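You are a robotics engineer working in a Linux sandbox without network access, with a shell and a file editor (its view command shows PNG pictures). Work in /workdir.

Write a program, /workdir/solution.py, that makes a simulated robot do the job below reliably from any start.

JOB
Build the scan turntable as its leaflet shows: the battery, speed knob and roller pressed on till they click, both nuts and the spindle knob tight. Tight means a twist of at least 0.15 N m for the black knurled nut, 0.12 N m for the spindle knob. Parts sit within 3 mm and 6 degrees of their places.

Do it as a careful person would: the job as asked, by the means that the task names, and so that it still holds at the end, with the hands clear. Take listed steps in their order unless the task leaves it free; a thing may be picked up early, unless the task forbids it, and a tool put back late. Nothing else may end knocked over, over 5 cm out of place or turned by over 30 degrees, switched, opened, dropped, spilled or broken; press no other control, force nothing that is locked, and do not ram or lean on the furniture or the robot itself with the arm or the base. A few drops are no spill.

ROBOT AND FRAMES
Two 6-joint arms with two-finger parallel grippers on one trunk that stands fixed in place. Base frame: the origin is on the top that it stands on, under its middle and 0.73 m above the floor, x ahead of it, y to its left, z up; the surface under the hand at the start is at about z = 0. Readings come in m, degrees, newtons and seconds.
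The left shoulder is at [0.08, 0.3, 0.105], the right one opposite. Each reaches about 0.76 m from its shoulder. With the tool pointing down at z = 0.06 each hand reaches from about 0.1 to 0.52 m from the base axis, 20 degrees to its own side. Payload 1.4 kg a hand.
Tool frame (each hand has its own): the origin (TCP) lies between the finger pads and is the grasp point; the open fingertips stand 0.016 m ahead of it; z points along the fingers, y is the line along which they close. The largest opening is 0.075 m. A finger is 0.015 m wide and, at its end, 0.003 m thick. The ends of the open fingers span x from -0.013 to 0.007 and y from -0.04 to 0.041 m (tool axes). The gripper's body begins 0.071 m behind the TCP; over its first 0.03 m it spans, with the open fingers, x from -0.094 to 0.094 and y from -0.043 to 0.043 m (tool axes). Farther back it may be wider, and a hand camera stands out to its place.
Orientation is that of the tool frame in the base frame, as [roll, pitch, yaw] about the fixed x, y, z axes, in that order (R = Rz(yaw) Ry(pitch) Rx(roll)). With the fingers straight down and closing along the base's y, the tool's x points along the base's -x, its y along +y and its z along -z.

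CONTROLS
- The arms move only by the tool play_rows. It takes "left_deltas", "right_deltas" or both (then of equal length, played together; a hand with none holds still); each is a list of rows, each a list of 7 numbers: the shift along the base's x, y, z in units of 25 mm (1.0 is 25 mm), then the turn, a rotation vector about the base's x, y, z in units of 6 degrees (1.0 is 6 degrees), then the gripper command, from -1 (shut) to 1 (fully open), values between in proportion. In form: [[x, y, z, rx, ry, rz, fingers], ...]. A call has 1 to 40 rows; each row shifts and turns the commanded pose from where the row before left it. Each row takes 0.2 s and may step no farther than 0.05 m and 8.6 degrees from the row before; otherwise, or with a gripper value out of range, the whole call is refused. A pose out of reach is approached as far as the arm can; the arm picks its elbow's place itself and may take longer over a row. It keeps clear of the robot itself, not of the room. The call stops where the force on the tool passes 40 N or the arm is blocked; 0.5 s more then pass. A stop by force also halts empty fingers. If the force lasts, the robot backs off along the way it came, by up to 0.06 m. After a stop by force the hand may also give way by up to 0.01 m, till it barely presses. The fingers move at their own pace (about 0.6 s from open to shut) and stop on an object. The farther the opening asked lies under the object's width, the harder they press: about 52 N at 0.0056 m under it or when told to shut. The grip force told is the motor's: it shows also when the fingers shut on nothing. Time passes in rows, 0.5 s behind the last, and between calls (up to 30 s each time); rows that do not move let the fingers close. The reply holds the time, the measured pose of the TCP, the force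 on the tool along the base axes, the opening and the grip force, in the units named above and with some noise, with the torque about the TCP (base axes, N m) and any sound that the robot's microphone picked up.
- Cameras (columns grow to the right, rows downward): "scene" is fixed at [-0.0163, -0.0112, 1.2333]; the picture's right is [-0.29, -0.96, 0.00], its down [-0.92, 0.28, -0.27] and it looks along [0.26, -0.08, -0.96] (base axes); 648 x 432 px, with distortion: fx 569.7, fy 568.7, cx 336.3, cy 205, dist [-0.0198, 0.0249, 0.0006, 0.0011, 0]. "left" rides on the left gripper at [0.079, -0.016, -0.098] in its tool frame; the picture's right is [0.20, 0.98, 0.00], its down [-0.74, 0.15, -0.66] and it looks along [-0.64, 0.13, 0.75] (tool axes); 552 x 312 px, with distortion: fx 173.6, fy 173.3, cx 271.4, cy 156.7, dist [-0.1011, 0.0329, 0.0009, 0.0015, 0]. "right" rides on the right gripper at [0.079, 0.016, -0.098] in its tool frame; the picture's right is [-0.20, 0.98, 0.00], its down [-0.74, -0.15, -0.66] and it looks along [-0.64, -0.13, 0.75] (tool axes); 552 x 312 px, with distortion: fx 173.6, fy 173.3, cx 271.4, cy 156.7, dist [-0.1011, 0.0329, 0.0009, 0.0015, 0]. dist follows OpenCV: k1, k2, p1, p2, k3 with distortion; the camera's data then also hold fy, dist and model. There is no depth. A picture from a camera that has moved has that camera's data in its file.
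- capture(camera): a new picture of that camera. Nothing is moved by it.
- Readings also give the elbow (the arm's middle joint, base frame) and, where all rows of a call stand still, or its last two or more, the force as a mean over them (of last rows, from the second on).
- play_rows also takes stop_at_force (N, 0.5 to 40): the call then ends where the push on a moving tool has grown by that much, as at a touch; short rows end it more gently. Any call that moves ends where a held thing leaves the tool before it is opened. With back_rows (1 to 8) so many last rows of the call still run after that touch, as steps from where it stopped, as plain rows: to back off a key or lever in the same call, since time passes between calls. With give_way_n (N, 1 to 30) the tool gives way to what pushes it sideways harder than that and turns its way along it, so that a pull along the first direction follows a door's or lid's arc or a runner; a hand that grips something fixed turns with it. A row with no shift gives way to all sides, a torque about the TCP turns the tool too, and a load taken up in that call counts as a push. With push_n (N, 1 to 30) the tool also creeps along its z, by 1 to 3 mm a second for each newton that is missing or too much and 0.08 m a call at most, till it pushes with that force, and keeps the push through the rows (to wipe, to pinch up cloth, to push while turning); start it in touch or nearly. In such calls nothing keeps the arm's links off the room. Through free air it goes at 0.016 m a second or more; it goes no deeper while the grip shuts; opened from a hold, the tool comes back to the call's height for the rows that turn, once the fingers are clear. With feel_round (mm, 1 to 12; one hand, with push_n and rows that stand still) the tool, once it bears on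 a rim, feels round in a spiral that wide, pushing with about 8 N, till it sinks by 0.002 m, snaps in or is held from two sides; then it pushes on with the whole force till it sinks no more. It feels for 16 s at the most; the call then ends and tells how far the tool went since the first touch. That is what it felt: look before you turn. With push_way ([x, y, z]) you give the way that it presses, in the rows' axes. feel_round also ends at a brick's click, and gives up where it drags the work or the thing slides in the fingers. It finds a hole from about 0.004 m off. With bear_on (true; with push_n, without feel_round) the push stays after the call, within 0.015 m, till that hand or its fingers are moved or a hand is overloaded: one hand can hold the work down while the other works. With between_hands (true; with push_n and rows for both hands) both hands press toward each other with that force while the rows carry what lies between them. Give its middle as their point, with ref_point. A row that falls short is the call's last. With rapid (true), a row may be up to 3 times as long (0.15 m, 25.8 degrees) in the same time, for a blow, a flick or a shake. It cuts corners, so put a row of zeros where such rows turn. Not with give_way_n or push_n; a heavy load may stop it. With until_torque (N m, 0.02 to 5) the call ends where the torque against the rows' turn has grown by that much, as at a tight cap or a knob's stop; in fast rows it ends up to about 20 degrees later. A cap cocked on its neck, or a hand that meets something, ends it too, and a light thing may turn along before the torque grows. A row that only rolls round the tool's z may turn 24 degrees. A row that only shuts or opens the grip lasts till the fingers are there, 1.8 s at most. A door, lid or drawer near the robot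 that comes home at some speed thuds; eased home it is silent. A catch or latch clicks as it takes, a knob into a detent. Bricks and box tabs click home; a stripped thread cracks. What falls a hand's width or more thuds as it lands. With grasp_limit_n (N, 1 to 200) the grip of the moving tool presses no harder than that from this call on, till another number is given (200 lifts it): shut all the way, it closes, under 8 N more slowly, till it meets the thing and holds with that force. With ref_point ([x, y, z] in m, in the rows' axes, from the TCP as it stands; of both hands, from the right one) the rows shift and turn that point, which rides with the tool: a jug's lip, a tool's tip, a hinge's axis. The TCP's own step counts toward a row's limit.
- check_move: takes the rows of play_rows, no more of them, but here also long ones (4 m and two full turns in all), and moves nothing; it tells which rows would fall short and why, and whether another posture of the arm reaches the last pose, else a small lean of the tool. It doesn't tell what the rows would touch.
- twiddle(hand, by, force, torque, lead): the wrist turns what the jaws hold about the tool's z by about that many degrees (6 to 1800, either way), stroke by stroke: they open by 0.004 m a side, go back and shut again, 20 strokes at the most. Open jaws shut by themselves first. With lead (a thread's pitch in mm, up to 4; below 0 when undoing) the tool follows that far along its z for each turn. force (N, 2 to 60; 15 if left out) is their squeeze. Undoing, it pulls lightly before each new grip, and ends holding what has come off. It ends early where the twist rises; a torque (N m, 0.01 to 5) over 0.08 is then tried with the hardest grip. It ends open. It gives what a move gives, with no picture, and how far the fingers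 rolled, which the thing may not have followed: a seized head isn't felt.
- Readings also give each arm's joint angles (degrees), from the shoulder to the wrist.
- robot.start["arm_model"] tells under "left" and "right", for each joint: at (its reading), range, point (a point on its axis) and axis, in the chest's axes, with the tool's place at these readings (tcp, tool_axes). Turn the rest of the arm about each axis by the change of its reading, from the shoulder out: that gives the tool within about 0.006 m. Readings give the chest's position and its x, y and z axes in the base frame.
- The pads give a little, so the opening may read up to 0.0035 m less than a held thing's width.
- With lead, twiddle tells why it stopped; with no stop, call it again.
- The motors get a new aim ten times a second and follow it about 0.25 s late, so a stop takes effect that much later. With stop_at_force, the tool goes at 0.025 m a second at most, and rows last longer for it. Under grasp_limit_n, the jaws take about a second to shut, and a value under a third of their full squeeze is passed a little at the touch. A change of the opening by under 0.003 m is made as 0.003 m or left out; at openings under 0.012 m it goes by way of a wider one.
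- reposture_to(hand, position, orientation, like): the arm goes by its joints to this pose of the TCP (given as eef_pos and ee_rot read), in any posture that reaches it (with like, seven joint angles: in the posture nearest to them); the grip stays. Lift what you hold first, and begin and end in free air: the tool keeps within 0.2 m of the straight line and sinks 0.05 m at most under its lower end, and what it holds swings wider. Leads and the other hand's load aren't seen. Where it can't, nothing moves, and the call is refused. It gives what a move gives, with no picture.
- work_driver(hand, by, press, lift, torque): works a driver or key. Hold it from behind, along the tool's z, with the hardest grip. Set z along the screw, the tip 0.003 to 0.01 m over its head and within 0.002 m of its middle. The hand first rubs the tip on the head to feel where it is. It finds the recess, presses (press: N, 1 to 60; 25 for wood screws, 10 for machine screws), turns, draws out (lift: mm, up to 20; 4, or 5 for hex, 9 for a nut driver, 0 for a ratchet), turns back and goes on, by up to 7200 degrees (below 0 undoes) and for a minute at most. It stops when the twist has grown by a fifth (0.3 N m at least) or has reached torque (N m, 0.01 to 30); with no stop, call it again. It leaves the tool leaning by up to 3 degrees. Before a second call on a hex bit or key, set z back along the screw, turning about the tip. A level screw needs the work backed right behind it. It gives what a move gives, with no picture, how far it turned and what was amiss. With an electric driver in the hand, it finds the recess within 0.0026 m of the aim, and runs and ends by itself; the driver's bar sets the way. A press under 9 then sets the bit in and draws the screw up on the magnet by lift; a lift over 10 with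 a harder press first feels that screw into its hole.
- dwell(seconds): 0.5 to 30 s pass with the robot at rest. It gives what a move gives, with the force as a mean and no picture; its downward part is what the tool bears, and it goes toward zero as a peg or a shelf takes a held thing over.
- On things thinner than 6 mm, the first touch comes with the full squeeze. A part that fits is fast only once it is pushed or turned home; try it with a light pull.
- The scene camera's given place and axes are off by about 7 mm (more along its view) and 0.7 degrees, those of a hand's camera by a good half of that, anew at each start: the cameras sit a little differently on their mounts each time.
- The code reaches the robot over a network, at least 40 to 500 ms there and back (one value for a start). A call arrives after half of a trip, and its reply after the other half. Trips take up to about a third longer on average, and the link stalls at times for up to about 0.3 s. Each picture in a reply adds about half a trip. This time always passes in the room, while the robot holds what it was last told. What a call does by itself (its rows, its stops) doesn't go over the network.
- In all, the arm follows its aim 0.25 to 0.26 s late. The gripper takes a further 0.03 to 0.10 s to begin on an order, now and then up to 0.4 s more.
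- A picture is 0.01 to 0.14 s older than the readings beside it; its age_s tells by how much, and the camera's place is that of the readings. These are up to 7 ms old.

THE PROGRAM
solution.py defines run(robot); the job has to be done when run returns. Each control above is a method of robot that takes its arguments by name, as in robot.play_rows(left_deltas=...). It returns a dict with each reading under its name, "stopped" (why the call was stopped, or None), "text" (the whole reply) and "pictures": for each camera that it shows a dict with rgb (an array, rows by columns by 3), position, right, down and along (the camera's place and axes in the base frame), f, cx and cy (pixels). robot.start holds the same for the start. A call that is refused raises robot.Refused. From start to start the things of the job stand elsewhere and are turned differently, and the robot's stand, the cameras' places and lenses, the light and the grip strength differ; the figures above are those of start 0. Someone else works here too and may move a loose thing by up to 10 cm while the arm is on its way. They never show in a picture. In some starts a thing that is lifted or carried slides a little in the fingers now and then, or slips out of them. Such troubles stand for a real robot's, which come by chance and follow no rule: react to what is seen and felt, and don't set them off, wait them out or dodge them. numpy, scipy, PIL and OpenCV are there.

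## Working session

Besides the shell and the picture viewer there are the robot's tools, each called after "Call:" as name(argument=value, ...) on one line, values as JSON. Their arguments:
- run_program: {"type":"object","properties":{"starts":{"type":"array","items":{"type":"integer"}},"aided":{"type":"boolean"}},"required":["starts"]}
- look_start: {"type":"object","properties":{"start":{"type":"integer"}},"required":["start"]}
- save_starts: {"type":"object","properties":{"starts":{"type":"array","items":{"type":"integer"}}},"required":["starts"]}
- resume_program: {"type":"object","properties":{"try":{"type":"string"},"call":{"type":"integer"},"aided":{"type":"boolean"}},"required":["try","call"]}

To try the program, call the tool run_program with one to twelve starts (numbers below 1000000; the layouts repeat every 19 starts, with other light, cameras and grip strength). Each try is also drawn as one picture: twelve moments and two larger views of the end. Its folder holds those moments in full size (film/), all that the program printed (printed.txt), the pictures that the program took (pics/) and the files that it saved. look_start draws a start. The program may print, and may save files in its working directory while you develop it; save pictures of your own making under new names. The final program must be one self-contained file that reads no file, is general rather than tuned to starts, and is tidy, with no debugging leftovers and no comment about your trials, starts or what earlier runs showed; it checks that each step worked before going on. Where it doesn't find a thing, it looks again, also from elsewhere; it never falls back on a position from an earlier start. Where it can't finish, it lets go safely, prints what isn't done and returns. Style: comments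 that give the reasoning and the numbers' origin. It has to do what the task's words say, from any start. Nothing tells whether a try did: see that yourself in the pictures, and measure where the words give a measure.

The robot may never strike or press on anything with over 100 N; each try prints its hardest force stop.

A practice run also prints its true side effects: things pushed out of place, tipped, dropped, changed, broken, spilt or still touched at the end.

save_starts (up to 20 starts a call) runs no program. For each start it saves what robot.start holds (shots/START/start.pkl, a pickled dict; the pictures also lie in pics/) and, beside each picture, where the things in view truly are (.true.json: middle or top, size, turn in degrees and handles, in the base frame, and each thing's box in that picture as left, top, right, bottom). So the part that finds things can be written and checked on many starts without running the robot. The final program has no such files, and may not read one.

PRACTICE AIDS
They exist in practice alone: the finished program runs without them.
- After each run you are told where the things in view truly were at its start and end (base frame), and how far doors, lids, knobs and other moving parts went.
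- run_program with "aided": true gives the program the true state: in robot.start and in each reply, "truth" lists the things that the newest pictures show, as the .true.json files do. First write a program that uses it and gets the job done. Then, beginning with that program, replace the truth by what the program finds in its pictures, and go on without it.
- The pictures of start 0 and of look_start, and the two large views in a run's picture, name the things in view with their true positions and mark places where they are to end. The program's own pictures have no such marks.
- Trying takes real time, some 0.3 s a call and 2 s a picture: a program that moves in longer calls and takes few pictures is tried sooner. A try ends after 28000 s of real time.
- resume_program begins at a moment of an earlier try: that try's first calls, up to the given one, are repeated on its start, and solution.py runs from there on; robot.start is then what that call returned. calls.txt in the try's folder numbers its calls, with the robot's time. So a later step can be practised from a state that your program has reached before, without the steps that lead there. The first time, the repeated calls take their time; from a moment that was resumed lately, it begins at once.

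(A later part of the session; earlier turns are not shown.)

View /tmp/ends.png

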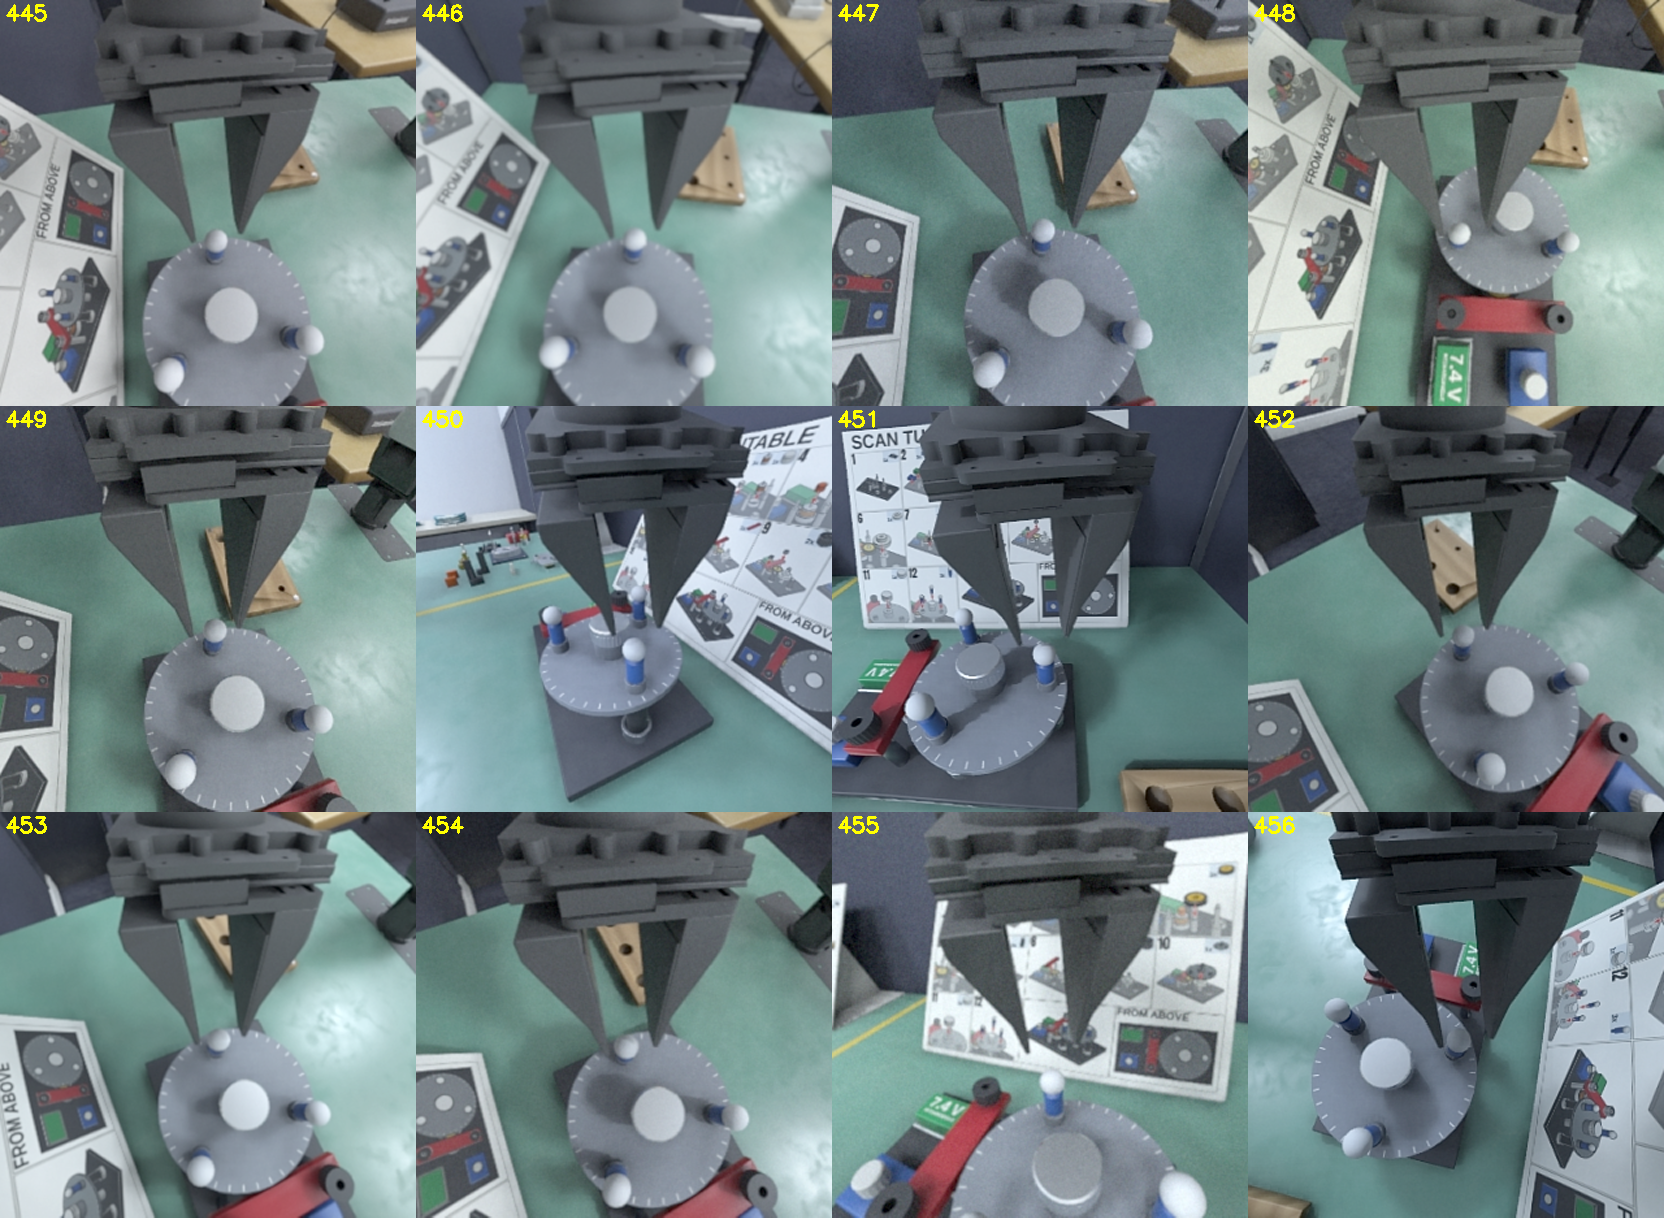

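View /workdir/runs/061_start448/film.png

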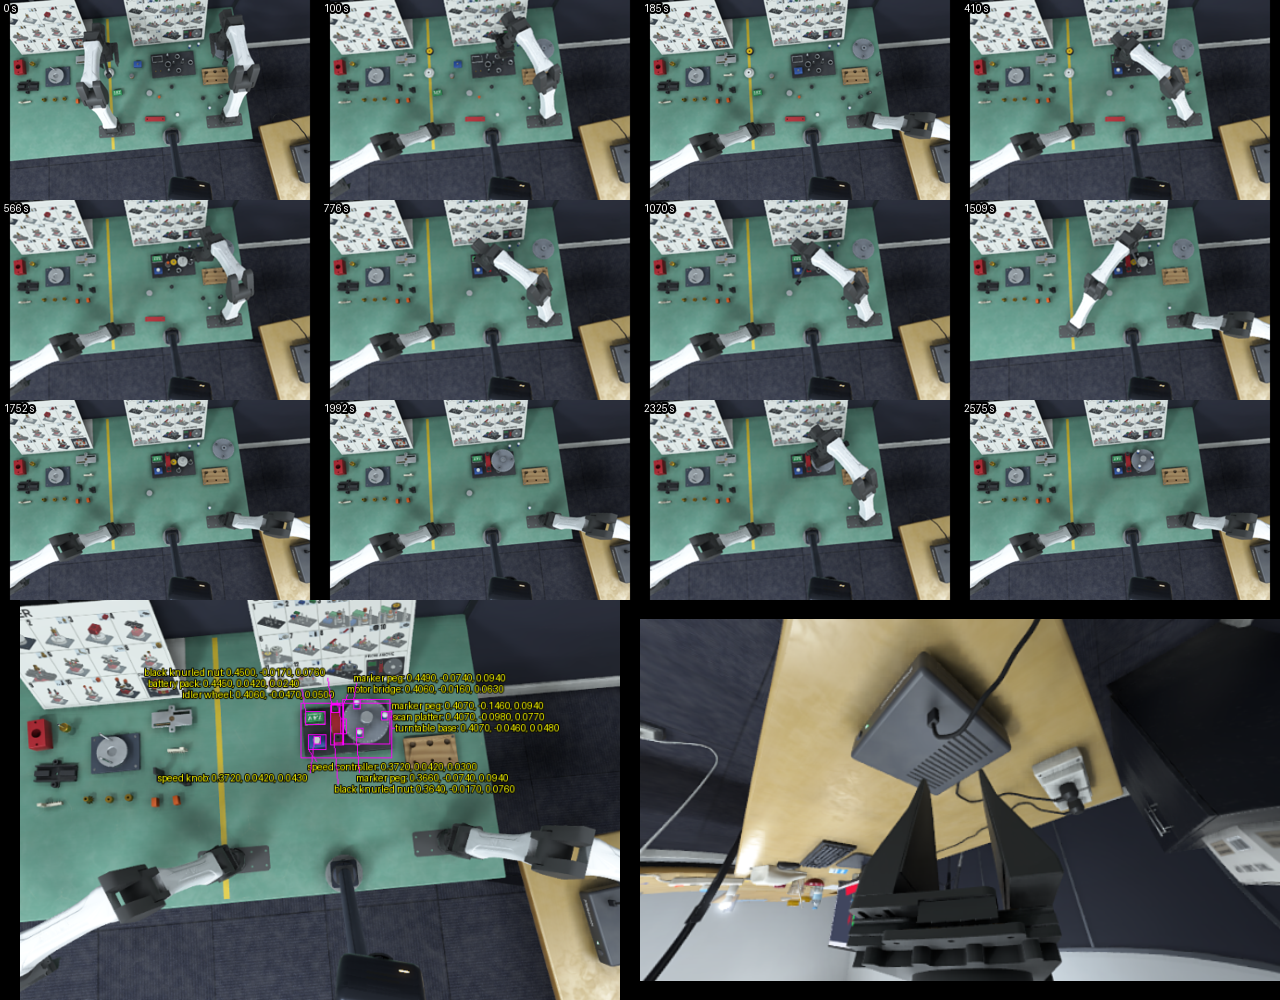

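View /workdir/runs/061_start449/film.png

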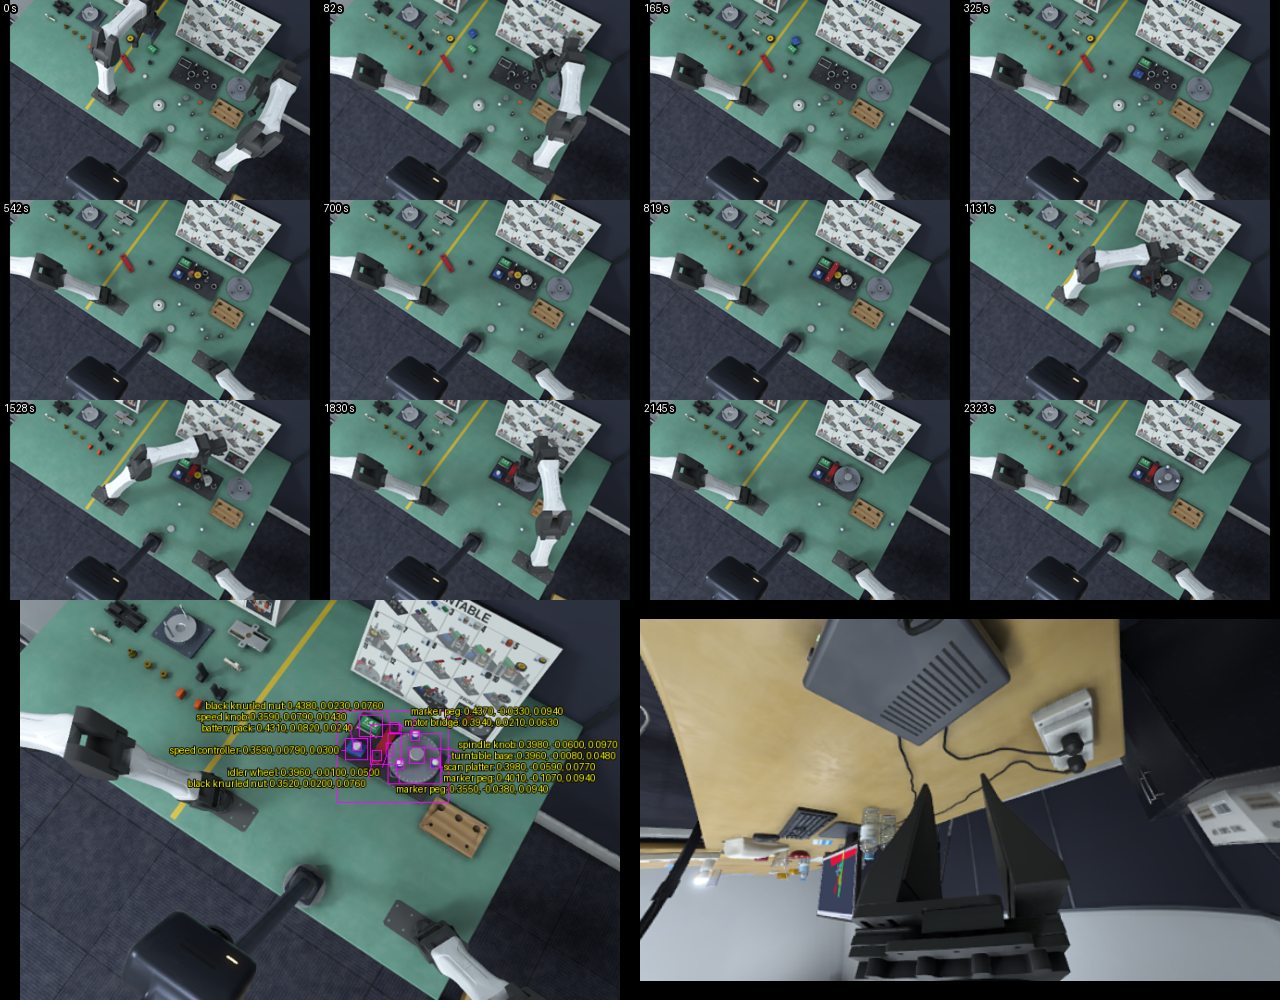

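```bash
cd /workdir; grep -n "^class \|^def \|    def " solution.py | sed -n 1,260p | awk '{printf "%s | ", $0} END {print ""}' | cut -c1-9000; cmp solution.py runs/061_start445/solution.py && echo same
```

```text
28:class Setback(Exception): | 36:def turn(vector): | 43:def turn_vector(matrix): | 49:def about(axis, angle): | 54:def pose(position=(0, 0, 0), rotation=np.eye(3)): | 61:def standing(x, y, yaw=0.0, z=0.0): | 66:def inverse(t): | 71:def carry(t, points): | 76:def shifted(t, shift): | 80:def raised(t, height): | 84:def nudged(t, step): | 89:def gap(a, b): | 95:def yaw_of(t): | 99:def levelled(t, z=0.0): | 104:def lean_of(t): | 109:def wrapped(angle, period=2 * np.pi): | 113:def length(v): | 117:def unit(v): | 121:def lever(arm): | 128:def spread(shift, spin, axes=np.eye(3), arm=np.zeros(3)): | 135:def from_line(points, start, end): | 147:def circle_edge(x, y, radius, z, sign, pitch): | 153:def line_edge(start, end, sign, pitch): | 161:def slab_span(start, run, low, high): | 170:class Cylinder: | 171:    def __init__(self, radius, low, high, colour, at=(0, 0), sign=0): | 175:    def hides(self, points, run): | 182:    def edges(self, eye, pitch): | 192:    def surface(self, pitch): | 197:class Box: | 198:    def __init__(self, size, low, high, colour, sign=0): | 202:    def hides(self, points, run): | 206:    def edges(self, eye, pitch): | 220:    def surface(self, pitch): | 226:class Ball: | 227:    def __init__(self, radius, z, colour): | 230:    def hides(self, points, run): | 235:    def edges(self, eye, pitch): | 242:    def surface(self, pitch): | 248:class Shape: | 252:    def __init__(self, solids, rings=(), frames=(), patches=(), pitch=1.5): | 266:    def hides(self, points, eye): | 271:    def edges(self, eye): | 278:class Thing: | 281:    def __init__(self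, shape, place): | 285:    def pieces(self): | 288:    def hides(self, points, eye): | 292:    def edges(self, eye): | 297:class Assembly: | 300:    def __init__(self, things): | 304:    def pieces(self): | 307:    def hides(self, points, eye): | 310:    def edges(self, eye): | 319:def thirds(radius, middle=0.0): | 330:def stepped_pin(at, *steps): | 346:class Kind(Shape): | 352:    def __init__(self, name, solids, level, widths, round=True, period=15, marked=0, **marks): | 370:    def resting(self, yaw, lean): | 403:class Step: | 409:    def __init__(self, kind, at, top, rim, seat, play, finish=None, host=None, lead=0): | 435:def sample(image, pixels): | 442:class View: | 446:    def __init__(self, picture): | 458:    def eye(self): | 461:    def to_pixels(self, local): | 470:    def project(self, points): | 473:    def on_plane(self, pixels, z=0.0): | 482:    def shows(self, pixels, border=3): | 487:    def blank(self, points, margin): | 496:    def edge_marks(self, shape, place, others=()): | 509:    def edge_profiles(self, pixels, normals, signs, reach): | 521:    def nearest_edges(self, pixels, normals, signs, reach): | 532:    def pixel_rates(self, points, normals): | 538:class Fit: | 543:    def __init__(self, view, shape, guess, doubt, others=(), reaches=(4, 3, 2, 2), start=None): | 568:def edge_scores(view, shape, guess, places, others=(), blur=1.0): | 586:def search_fit(view, shape, guess, doubt, others=()): | 608:class Linkage: | 612:    def __init__(self, model, chest): | 628:    def amended(self, offsets, stand, longer): | 634:    def frames(self, q): | 644:    def forward(self, q): | 647:    def jacobian(self, q, point=None): | 653:    def inverse(self, tool): | 674:    def room(self, q): | 686:def finger_corners(side, opening): | 691:class FingerOutline: |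 694:    def __init__(self, opening): | 701:    def edges(self, eye): | 705:def block(*ranges): | 710:def hand_pieces(opening): | 719:def finger_balls(opening): | 733:def body_balls(camera): | 740:class Terrain: | 746:    def __init__(self, pieces): | 757:    def cells(self, points): | 760:    def distance(self, points): | 766:    def drop(self, points): | 770:    def is_bare(self, point, radius): | 791:def grown(mask, pixels): | 795:def astray(place): | 800:def underneath(kind, place): | 805:class Sighting(Thing): | 811:    def __init__(self, shape, place, gain=0.0, quality=0.5): | 816:    def fallen(self): | 820:class Scan: | 824:    def __init__(self, view, known=()): | 843:    def yellow_line(self, yellow): | 851:    def draw(self, shape, place): | 874:    def window(image, low, high): | 879:    def is_bare(self, thing, share=0.65): | 884:    def lacks(self, thing): | 888:    def match(self, shape, place, reach, count=1): | 909:    def search(self, shape, postures, wanted, tile=64, least=0.45): | 923:    def evidence(self, colours, solids): | 936:    def news(self, earlier): | 941:    def strangers(self, things): | 953:def overlap(a, b): | 959:def likeliest(sightings): | 968:def skin(kind, count=240): | 982:def is_reversed(kind, place, scans): | 996:def collar_is_up(view, nut, others): | 1004:def find_stray(kind, scans, solids, others, near): | 1013:    def cover(places): | 1021:    def breed(posture, sway): | 1079:class Arm: | 1083:    def __init__(self, robot, side): | 1094:    def take_stand(self): | 1101:    def anchor(self): | 1113:    def read(self, reply): | 1121:    def sharpen(self, told): | 1128:    def tool(self): | 1132:    def sent(self): | 1137:    def held_up(self): | 1142:    def parked(self): | 1145:    def pieces(self, with_hand): | 1154:    def reaches(self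, joints, margin=3 * DEG): | 1157:    def bend(self, joints): | 1161:    def course(self, aims, pace): | 1178:    def rows(self, course, span): | 1187:    def admits(self, joints, span, margin=10 * MM): | 1197:    def drive(self, aims, pace, **options): | 1209:    def attempt(self, path, pace=0.3, **options): | 1226:    def venture(self, path, pace): | 1237:    def follow(self, path, pace=0.3): | 1241:    def slide(self, *tools, step=8 * MM, pace=0.3): | 1252:    def rise(self, height): | 1260:    def pressing(self, joints, point, force): | 1266:    def push(self, point, force): | 1269:    def softness(self, point): | 1274:    def relax(self): | 1279:    def set_fingers(self, span): | 1283:    def learn(self): | 1289:    def dip(self, tool, drop): | 1296:    def land(self, tool, drift): | 1306:    def look(self): | 1318:    def clearances(self, terrain, joints, opening, load=np.zeros((0, 3))): | 1333:    def lifted(self, joints, height, radius=0.0): | 1349:    def arch(self, goal, height, radius, plumb): | 1359:    def lack(self, terrain, way, load): | 1367:    def route(self, terrain, goal, load, floor, plumb): | 1381:    def vantages(self, terrain, target, distances, margin, slants=(20,)): | 1410:class Calibration: | 1414:    def __init__(self, arms, base): | 1420:    def amended(self, arm, values): | 1428:    def base(self, values=None): | 1432:    def expected(self, arm, joints): | 1441:    def gain(self, arm, joints): | 1446:    def sight(self, view, shape, joints): | 1453:    def add(self, arm, joints, fit): | 1466:    def learn(self, view): | 1487:def find_base(scan, shape): | 1498:def find_leaflets(view, base): | 1511:def find_rack(scan, base): | 1524:def platter_fit(view, shape, guess, others): | 1532:class Table: | 1535:    def __init__(self, arms): | 1543:    def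 build(self): | 1546:    def chart(self, view): | 1554:    def scan(self, view, with_build=False): | 1559:    def terrain(self, arm, extra=(), without=None): | 1570:    def is_ours(self, points): | 1573:    def needed(self, kind): | 1576:    def foreign(self, place): | 1580:    def trusts(self, thing): | 1584:    def parts(self, kind): | 1589:    def take_in(self, scan, wanted): | 1607:    def take_stock(self, view): | 1613:    def identify(self, whole, scan, thing): | 1638:    def confirm(self, thing, kind, fit, holds): | 1650:    def examine(self, view, centre): | 1659:    def disbelieve(self, parts): | 1664:    def blind_spots(self): | 1674:    def hiding_places(self, kind): | 1693:    def solids(self, things): | 1699:    def leads(self, kind, signs, count): | 1713:    def bare_spots(self, terrain, kind, near): | 1722:    def around(self, part): | 1727:    def host(self, step): | 1730:    def place(self, step, turn=0.0): | 1734:    def sight_base(self, view, step, part): | 1752:    def sight_host(self, view, step, part, base): | 1777:def grip_pose(kind, yaw, tilt): | 1782:def headroom(kind, place): | 1787:def tool_costs(arm, terrain, tools, opening, rise, leeway=0.0): | 1807:def grip_costs(arm, terrain, kind, place, spare, rise=None): | 1813:def place_costs(arm, terrain, step, place): | 1824:def carry_costs(kind, here, there): | 1830:class Move: | 1834:    def __init__(self, arm, part, spare, costs, spot=None): | 1838:    def choose(self): | 1845:    def rule_out(self, other): | 1853:def plan_twist(table, arms, step, variety): | 1860:def plan_move(table, arms, step, parts, variety, spare=SPARE): | 1902:def plan_righting(table, arms, part, variety): | 1915:    def landings(arm, yaw, tilt, lean): | 1920:    def moves(place, leans, count): | 1932:    def admitted(options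): | 1952:class Hold: | 1956:    def __init__(self, arm, part): | 1969:    def thing(self): | 1973:    def load(self): | 1977:    def lost(self): | 1980:    def sight(self, view, others, margin)
same
```

```bash
cd /workdir; sed -n 1952,2330p solution.py
```

```text
class Hold:
    """A part between the fingers; `grip` is its pose in the tool frame.  Against the dark base the
    edges of dark parts mislead, so the grip is measured over the mat, at the part's `origin`."""

    def __init__(self, arm, part):
        self.arm, self.kind, self.width, self.origin = arm, part.shape, arm.opening, part.pose
        self.returns = 0  # How often the hand has set out to put it back.
        # The fingers have centred the part, and squared it if it has flat sides.
        self.grip = inverse(arm.tool) @ part.pose
        if astray(part.pose):
            axis = self.grip[:3, 2]
            self.grip = nudged(self.grip, np.r_[0, 0, 0, np.cross(axis, unit(axis * [1, 0, 1]))])
        if len(self.kind.grips) < len(YAWS):
            self.grip = self.grip @ standing(0, 0, wrapped(np.arctan2(-self.grip[1, 0], self.grip[1, 1]), np.pi / 2))
        self.grip[1, 3] -= carry(self.grip, self.kind.level * UP[None])[0, 1]

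    @property
    def thing(self):
        return Thing(self.kind, self.arm.tool @ self.grip)

    @property
    def load(self):
        return carry(self.grip, self.kind.hull)

    @property
    def lost(self):
        return self.arm.opening < self.width - 4 * MM

    def sight(self, view, others, margin):
        """A fit of the part, and whether it has slid: then it must fit better so, by this margin.
        One view tells a part's lean and its distance too poorly, so these are left as they were."""
        tool, guess = self.arm.tool, self.thing.pose
        doubt = spread(np.array([1.2, 0.4, 0.7]) * MM, np.array([0.4, 0.4, 0.8]) * DEG, tool[:3, :3],
                       guess[:3, 3] - carry(tool, PINCH[None])[0])
        slid = stayed = Fit(view, self.kind, guess, doubt, others)
        if stayed.match < 0.85:
            slid = search_fit(view, self.kind, guess, doubt + spread(4 * MM * UP, 0), others)
        apart = length(np.subtract(*view.project(np.array([slid.pose, stayed.pose])[:, :3, 3])))
        return (slid, True) if slid.match > stayed.match + margin and apart > 1.5 else (stayed, False)

    def measure(self, others):
        """Measures how the part sits in the fingers now; tells whether it was recognised, or is hidden by them."""
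        fit, _ = self.sight(self.arm.look(), others, 0.1)
        self.check()
        if fit.match > 0.3:
            self.grip = inverse(self.arm.tool) @ fit.pose
        return fit.match > 0.3 or fit.count < 15

    def swung(self, angles):
        """A peg's grip, once it has swung by these angles about its ball."""
        ball = carry(self.grip, PEG.solids[-1].middle[None])[0]
        return pose(ball, about(1, angles)) @ pose(-ball) @ self.grip

    def swing(self, view):
        """The least such swing that explains where a picture shows the peg's blue; the ball may hide all of it.
        The stem's tone has 0.35 to 0.8 more blue than red, and no other near it more than 0.05."""
        scan, angles, scores = Scan(view), np.arange(-45, 46) * DEG, []
        blue = np.clip(scan.tones[..., 2] - scan.tones[..., 1] - 0.2, -0.2, 0.2) * (view.blind == 0)
        for grip in self.swung(angles):
            tones, cover, low = scan.draw(PEG, self.arm.tool @ grip)
            stem = np.maximum(tones[..., 2] - tones[..., 1], 0)
            scores.append(np.sum(stem * scan.window(blue, low, low + cover.shape[::-1])))
        return angles[np.argmax(scores - 2 * np.abs(angles))]

    def check(self):
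        if self.lost:
            raise Setback(f'the {self.kind.name} slipped out')


class Insertion:
    """Brings a held part from above its place into it.

    The fits are tighter than the arm is exact, the pins have flat tops, and friction stops the arm
    from sliding under load.  So the part is set on lightly, and lifted and set on elsewhere if it
    did not go in.  `errors` are guesses of how far the part truly is from where it is reckoned; each
    miss makes some of them less likely, and the next try goes where most of the rest agree."""

    def __init__(self, table, hold, step, turn):
        self.table, self.hold, self.arm, self.step, self.turn = table, hold, hold.arm, step, turn
        self.drift = np.zeros(3)  # How far the part lands from where it is sent.
        self.swings = step.kind is PEG  # It is held by its ball, and swings about that if pushed hard or rocked.
        # 4.5 N are enough to be sure of a touch, and 5.5 mm to be sure that the part has gone in.
        self.push = 7 * MM if self.swings else max(4.5 * self.arm.softness(hold.thing.pose[:3, 3]), 5.5 * MM)
        self.arm.sounds = ''
        self.arm.dip(self.arm.sent, 8 * MM)  # So the joints' backlash is taken up as it will be in each try.
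        view = self.arm.look()
        _, self.in_doubt = hold.sight(view, [table.build], 0.2)
        self.first_swing = hold.swing(view) if self.swings else 0.0  # Only the picture's own error, as yet.
        self.sight_seat(view)
        # A single camera is least sure along its line of sight; some guesses are wild ones.
        sight = unit(self.seat[:3, :3].T @ (view.eye - hold.thing.pose[:3, 3]))
        draws = RANDOM.normal(size=(6000, 4)) * RANDOM.choice([1, 1, 1, 2, 3], (6000, 1))
        self.errors = np.array([0.8, 0.8, 0.7]) * MM * draws[:, :3] + 1 * MM * draws[:, 3:] * sight
        self.odds = np.full(len(draws), 1 / len(draws))

    def sight_seat(self, view):
        self.seat = self.table.sight_base(view, self.step, self.hold.thing) @ self.table.place(self.step, self.turn)
        tool = self.tool_for(np.zeros(2), self.step.seat)
        joints = self.arm.link.inverse(np.array([tool, self.tool_for(np.zeros(2), self.step.top + 5 * MM)]))
        if not np.all(self.arm.reaches(joints, 0)) or self.arm.clearances(
                self.table.terrain(self.arm), joints[0], self.arm.opening).min() < -1.5 * MM:
            raise Setback(f'the {self.hold.kind.name} cannot be fitted as it is held')

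    def tool_for(self, spot, height, lean=np.zeros(3)):
        """The tool's pose that sets the part's foot this far off the seat's middle and above the table."""
        return self.seat @ pose(np.r_[spot, height - self.step.seat] - self.drift, turn(lean)) @ inverse(self.hold.grip)

    def where(self):
        """The foot's offset from the seat's middle, and its height above the table, as reckoned."""
        return (inverse(self.seat) @ self.hold.thing.pose)[:3, 3] + self.step.seat * UP

    @property
    def height(self):
        return self.where()[2] + self.odds @ self.errors[:, 2]

    @property
    def clicked(self):
        return 'snap' in self.arm.sounds

    def peck(self, spot, depth, trust):
        """Lifts the part and lowers it at a spot; gives how far from there it came to rest."""
        self.arm.dip(self.tool_for(spot, depth), self.step.top + 8 * MM + max(0.0, self.drift[2]) - depth)
        miss = self.where() - np.r_[spot, depth]
        self.drift = np.clip(self.drift + np.multiply(trust, miss), -15 * MM, 15 * MM)
        self.hold.check()
        return miss

    def chances(self, spots, play):
        """For each spot and each guess, the chance that the part goes in there."""
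        return 0.9 / (1 + (length(spots[..., None, :] + self.errors[:, :2]) / play) ** 4)

    def best_spot(self):
        spots = -RANDOM.choice(self.errors[:, :2], 200, p=self.odds)
        return spots[np.argmax(self.chances(spots, self.step.play + 0.3 * MM) @ self.odds)]

    def missed(self, at):
        """Most misses end on the rim, and so tell the error in height; near ones may wedge a little lower."""
        below = self.step.rim - at[2] - self.errors[:, 2]
        near = 0.6 * self.chances(at[:2], self.step.play + 1 * MM)
        on_rim, wedged = np.exp(-0.5 * (below / (0.45 * MM)) ** 2), np.abs(below - 1.7 * MM) < 1.7 * MM
        ending = (1 - near) * on_rim + 0.3 * near * wedged
        self.odds *= (1 - self.chances(at[:2], self.step.play)) * (ending + 0.02)
        self.odds /= self.odds.sum()

    def rock(self, spot):
        """Wobbles the part under the push, to free it where it has wedged."""
        depth = self.where()[2] - self.push
        ways = [np.array([np.cos(a), np.sin(a)]) for a in np.arange(9) * np.pi / 4]
        tools = [self.tool_for(spot + 1.5 * MM * way, depth, 2 * DEG * np.array([-way[1], way[0], 0])) for way in ways]
        self.arm.slide(*tools, self.tool_for(spot, depth))

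    def sink(self, goal):
        """Lowers a part that has gone in to this height."""
        spot, rocks = self.where()[:2], 0
        for _ in range(14):
            if self.arm.held_up - self.drift[2] < 0.6 * self.push:
                self.arm.slide(self.tool_for(spot, self.where()[2] - 1.2 * self.push), step=4 * MM)
            elif self.height > goal + 1.5 * MM and rocks < 3 and not self.clicked:
                self.rock(spot)
                rocks += 1
            else:
                break

    def press_with(self, *forces):
        for force in forces:
            if not self.clicked:
                self.arm.push(self.hold.thing.pose[:3, 3], force)
        self.arm.relax()

    def press(self):
        """Presses till the catch clicks.  The catches take some 16 N, but a part that is held a little askew
        binds, and from 25 N on the fingers slide.  Then it is let go, and pressed on its top with shut fingers."""
        arm, hold = self.arm, self.hold
        self.press_with(15, 20, 24)
        if not self.clicked:
            tool, clear, span = arm.tool, headroom(hold.kind, hold.thing.pose), hold.width + 12 * MM
            arm.set_fingers(span)
            arm.rise(clear)
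            arm.set_fingers(0)
            arm.dip(raised(tool, clear - 15 * MM), 10 * MM)
            self.press_with(15, 22, 28, 34)
            arm.rise(15 * MM)
            if not self.clicked:
                arm.set_fingers(span)
                arm.land(tool, np.zeros(3))
                arm.set_fingers(0)
        return self.clicked

    def square_platter(self):
        """The platter turns a little as a peg goes in; the peg leads it back to how the leaflet shows it.  Tells
        whether the peg is in its boss at all: beside it, it would stand just as low, but 11 mm or more off."""
        arm, platter = self.arm, self.table.host(self.step)
        arm.relax()
        for enough in np.arange(0.7, 1.85, 0.1) * DEG:  # The joints stick and slip; a degree is 0.8 mm at the pegs.
            base = self.table.sight_base(arm.look(), self.step, self.hold.thing)
            self.seat = base @ self.table.place(self.step, self.turn)
            off = wrapped(yaw_of(platter.pose), PLATTER.period * DEG)
            if length(self.where()[:2]) > 8 * MM:
                return False
            if abs(off) < enough:
                break
            turns = standing(0, 0, [0, -np.clip(off, -15 * DEG, 15 * DEG)])
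            here, there = (base @ platter.pose @ turns @ standing(*self.step.at))[:, :3, 3]
            arm.slide(shifted(arm.sent, there - here), step=1 * MM)
        return True

    def finish(self):
        """Takes a part home that has gone in; tells whether it got there.  Fingertips that land beside
        it may hold it up a little, and then it slides home when let go."""
        step = self.step
        if step.finish != 'click':
            self.sink(step.seat)
            home = self.height < step.seat + min(0.35 * (step.rim - step.seat), 6 * MM)
            return home and (step.host is not PLATTER or self.square_platter())
        if not self.clicked:
            self.sink(step.seat + 3 * MM)
        return self.clicked or self.press()

    def feel_rim(self):
        """The height that the part is reckoned at when set on well off the middle.  On one side it may slip off."""
        across, rests = 5.5 * MM * (self.seat[:3, :3].T @ self.arm.tool[:3, 1])[:2], []
        for side in 1, -1:
            self.peck(side * across, self.step.rim - self.push, (0.3, 0.3, 0))
            rests.append(self.where())
        highest = max(rests, key=lambda rest: rest[2])
        self.missed(highest)
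        return highest[2]

    def look_again(self):
        """A peg's miss may have turned the platter, or swung the peg.  Such swings are told to 2 degrees."""
        self.peck(np.zeros(2), self.step.top + 8 * MM, 0)
        view = self.arm.look()
        swing = self.hold.swing(view) - self.first_swing
        if abs(swing) > 2.5 * DEG:
            self.hold.grip, self.odds[:] = self.hold.swung(swing), self.odds.mean()
        self.sight_seat(view)

    def run(self, tries):
        """Tells whether the part went in; if not, it is left in the air."""
        step, jams = self.step, 0
        for _ in range(3):  # In the air, to learn the drift.
            if length(self.peck(np.zeros(2), step.top + 5 * MM, 0.8)) < 3.5 * MM:
                break
        felt = self.feel_rim() if step.lead else 0.0  # So short a way in can only be told from that.
        for _ in range(tries):
            self.peck(self.best_spot(), step.rim - self.push, (0.35, 0.35, 0))
            rest = self.where()
            felt = max(felt, rest[2])
            if not step.lead and not self.swings and 1.2 * MM < step.rim - self.height < 3.5 * MM:
                self.rock(rest[:2])
            entered = rest[2] < felt - 0.55 * step.lead if step.lead else self.height < step.rim - 3.5 * MM
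            if not entered and not self.clicked:
                self.missed(rest)
            elif step.finish == 'screw' or self.finish():
                return True
            else:
                self.missed(rest)
                if (jams := jams + 1) == 2:
                    break
            if self.swings:
                self.look_again()
        self.arm.slide(raised(self.arm.sent, self.arm.held_up + step.top + 12 * MM - self.where()[2]))
        return False


class Tightening:
    """Screws down a part that sits on its thread, by strokes about the thread's axis.  The tool
    mostly leans, so the robot's own twiddling, which turns about the tool's axis, would not do."""

    PITCH = 1 * MM
    TIGHT = 0.27  # N m: well over the 0.15 asked for, as friction adds up to 0.1 to the reading.
    PRESS = 8     # N: by its weight alone the base holds only 0.3 N m before it turns along.

    def __init__(self, table, hold, step, turn):
        self.table, self.hold, self.step = table, hold, step
        self.base = table.sight_base(hold.arm.look(), step, hold.thing)
        self.top, self.turned = (inverse(self.base) @ hold.thing.pose)[2, 3], 0.0
        self.use(hold.arm, inverse(hold.grip), turn)

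    def use(self, arm, grip, turn=0.0):
        """Lays out the strokes for an arm and a grip."""
        self.arm = self.hold.arm = arm
        self.hold.grip, self.turn, self.drift = inverse(grip), turn, np.zeros(3)
        self.angles = self.span()
        if len(self.angles) < 7:
            raise Setback(f'there is no room to turn the {self.hold.kind.name}')

    @property
    def place(self):
        """The part's pose on the base, sunk by its turns so far; the threads are 6 to 7 mm long."""
        return levelled(self.table.place(self.step, self.turn),
                        self.top - min(self.PITCH * self.turned / (2 * np.pi), 7 * MM))

    @property
    def axis(self):
        return (self.base @ self.place)[:3, 3]

    @property
    def angle(self):
        return yaw_of(inverse(self.base @ self.place) @ self.hold.thing.pose)

    def tools(self, angles):
        """The tool's poses that turn the part by these angles from how it was set on."""
        return self.base @ self.place @ standing(0, 0, angles) @ inverse(self.hold.grip)

    def sight(self):
        self.base = self.table.sight_base(self.arm.look(), self.step, Thing(self.hold.kind, self.base @ self.place))

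    def span(self):
        """The angles of the longest stroke that the arm and the room allow."""
        angles = np.arange(70, -76, -5) * DEG
        tools = raised(self.tools(angles), self.step.seat - self.top)
        fine = np.isfinite(tool_costs(self.arm, self.table.terrain(self.arm), tools, self.hold.width + SPARE,
                                      self.top - self.step.seat + 12 * MM, 1 * MM))
        middle = np.argmin(np.abs(angles))
        return angles[middle + 1 - np.logical_and.accumulate(fine[middle::-1]).sum():
                      middle + np.logical_and.accumulate(fine[middle:]).sum()]

    def wring(self, angles, pace, **options):
        """Presses the part down and turns it through these angles; tells whether the twist ended that."""
        arm, start = self.arm, self.angle
        arm.push(self.axis, self.PRESS)
        stop = arm.attempt(arm.pressing(arm.link.inverse(self.tools(angles)), self.axis, self.PRESS), pace, **options)
        self.turned += max(0.0, start - self.angle)
        if stop and 'torque' not in stop:
            raise Setback(stop)
        return bool(stop)

    def stroke(self):
        """Tells whether the part got tight.  A stop by the twist slackens the arm, so the twist is then
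        measured at rest, 7 degrees farther on; it grows by 0.012 N m a degree."""
        for _ in range(6):
            ahead = self.angles[:-1][self.angles[:-1] < self.angle - 2 * DEG]
            if not len(ahead) or not self.wring(ahead, 0.8, until_torque=0.3):
                break
            self.wring(np.full(4, self.angle - 7 * DEG), 0.3)
            if self.arm.torque[2] > self.TIGHT:
                return True
        return False

    def take_anew(self, look):
        """Lets go, turns the hand back and grips again; tells whether the part was there."""
        arm, hold, here = self.arm, self.hold, self.angle
        arm.relax()
        arm.span = hold.width + SPARE
        back = np.r_[here, self.angles[self.angles > here][::-1]]
        arm.follow([arm.goal] * 2
                   + [*arm.link.inverse(raised(self.tools(back), np.linspace(0, 6 * MM, len(back))))], 0.8)
        if look:
            self.sight()
        self.drift = arm.land(self.tools(self.angles[0]), self.drift)
        arm.set_fingers(0)
        return abs(arm.opening - hold.width) < 1.5 * MM

    def run(self):
        """Tells whether the part got tight.  If not, it is not on its thread."""
        holding = self.arm.span == 0
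        for count in itertools.count():
            if holding and self.stroke():
                return True
            if self.turned > 9 * 2 * np.pi or count > 150:  # The threads have about six turns.
                return False
            holding = self.take_anew(count % 5 == 4) or self.take_anew(True)
            if not holding:
                raise Setback(f'the fingers do not close well on the {self.hold.kind.name}')


# ---------------------------------------------------------------------------
# The job.
# ---------------------------------------------------------------------------

OVER_PARTS = 0.085  # With the TCP this high, the fingers pass over any loose part, wherever it is.


class Job:
    def __init__(self, robot):
        self.robot, self.arms = robot, [Arm(robot, side) for side in ('left', 'right')]
        self.table, self.done = Table(self.arms), 0
        self.hold = self.thread = None  # The part that is being carried, or else screwed down.
```

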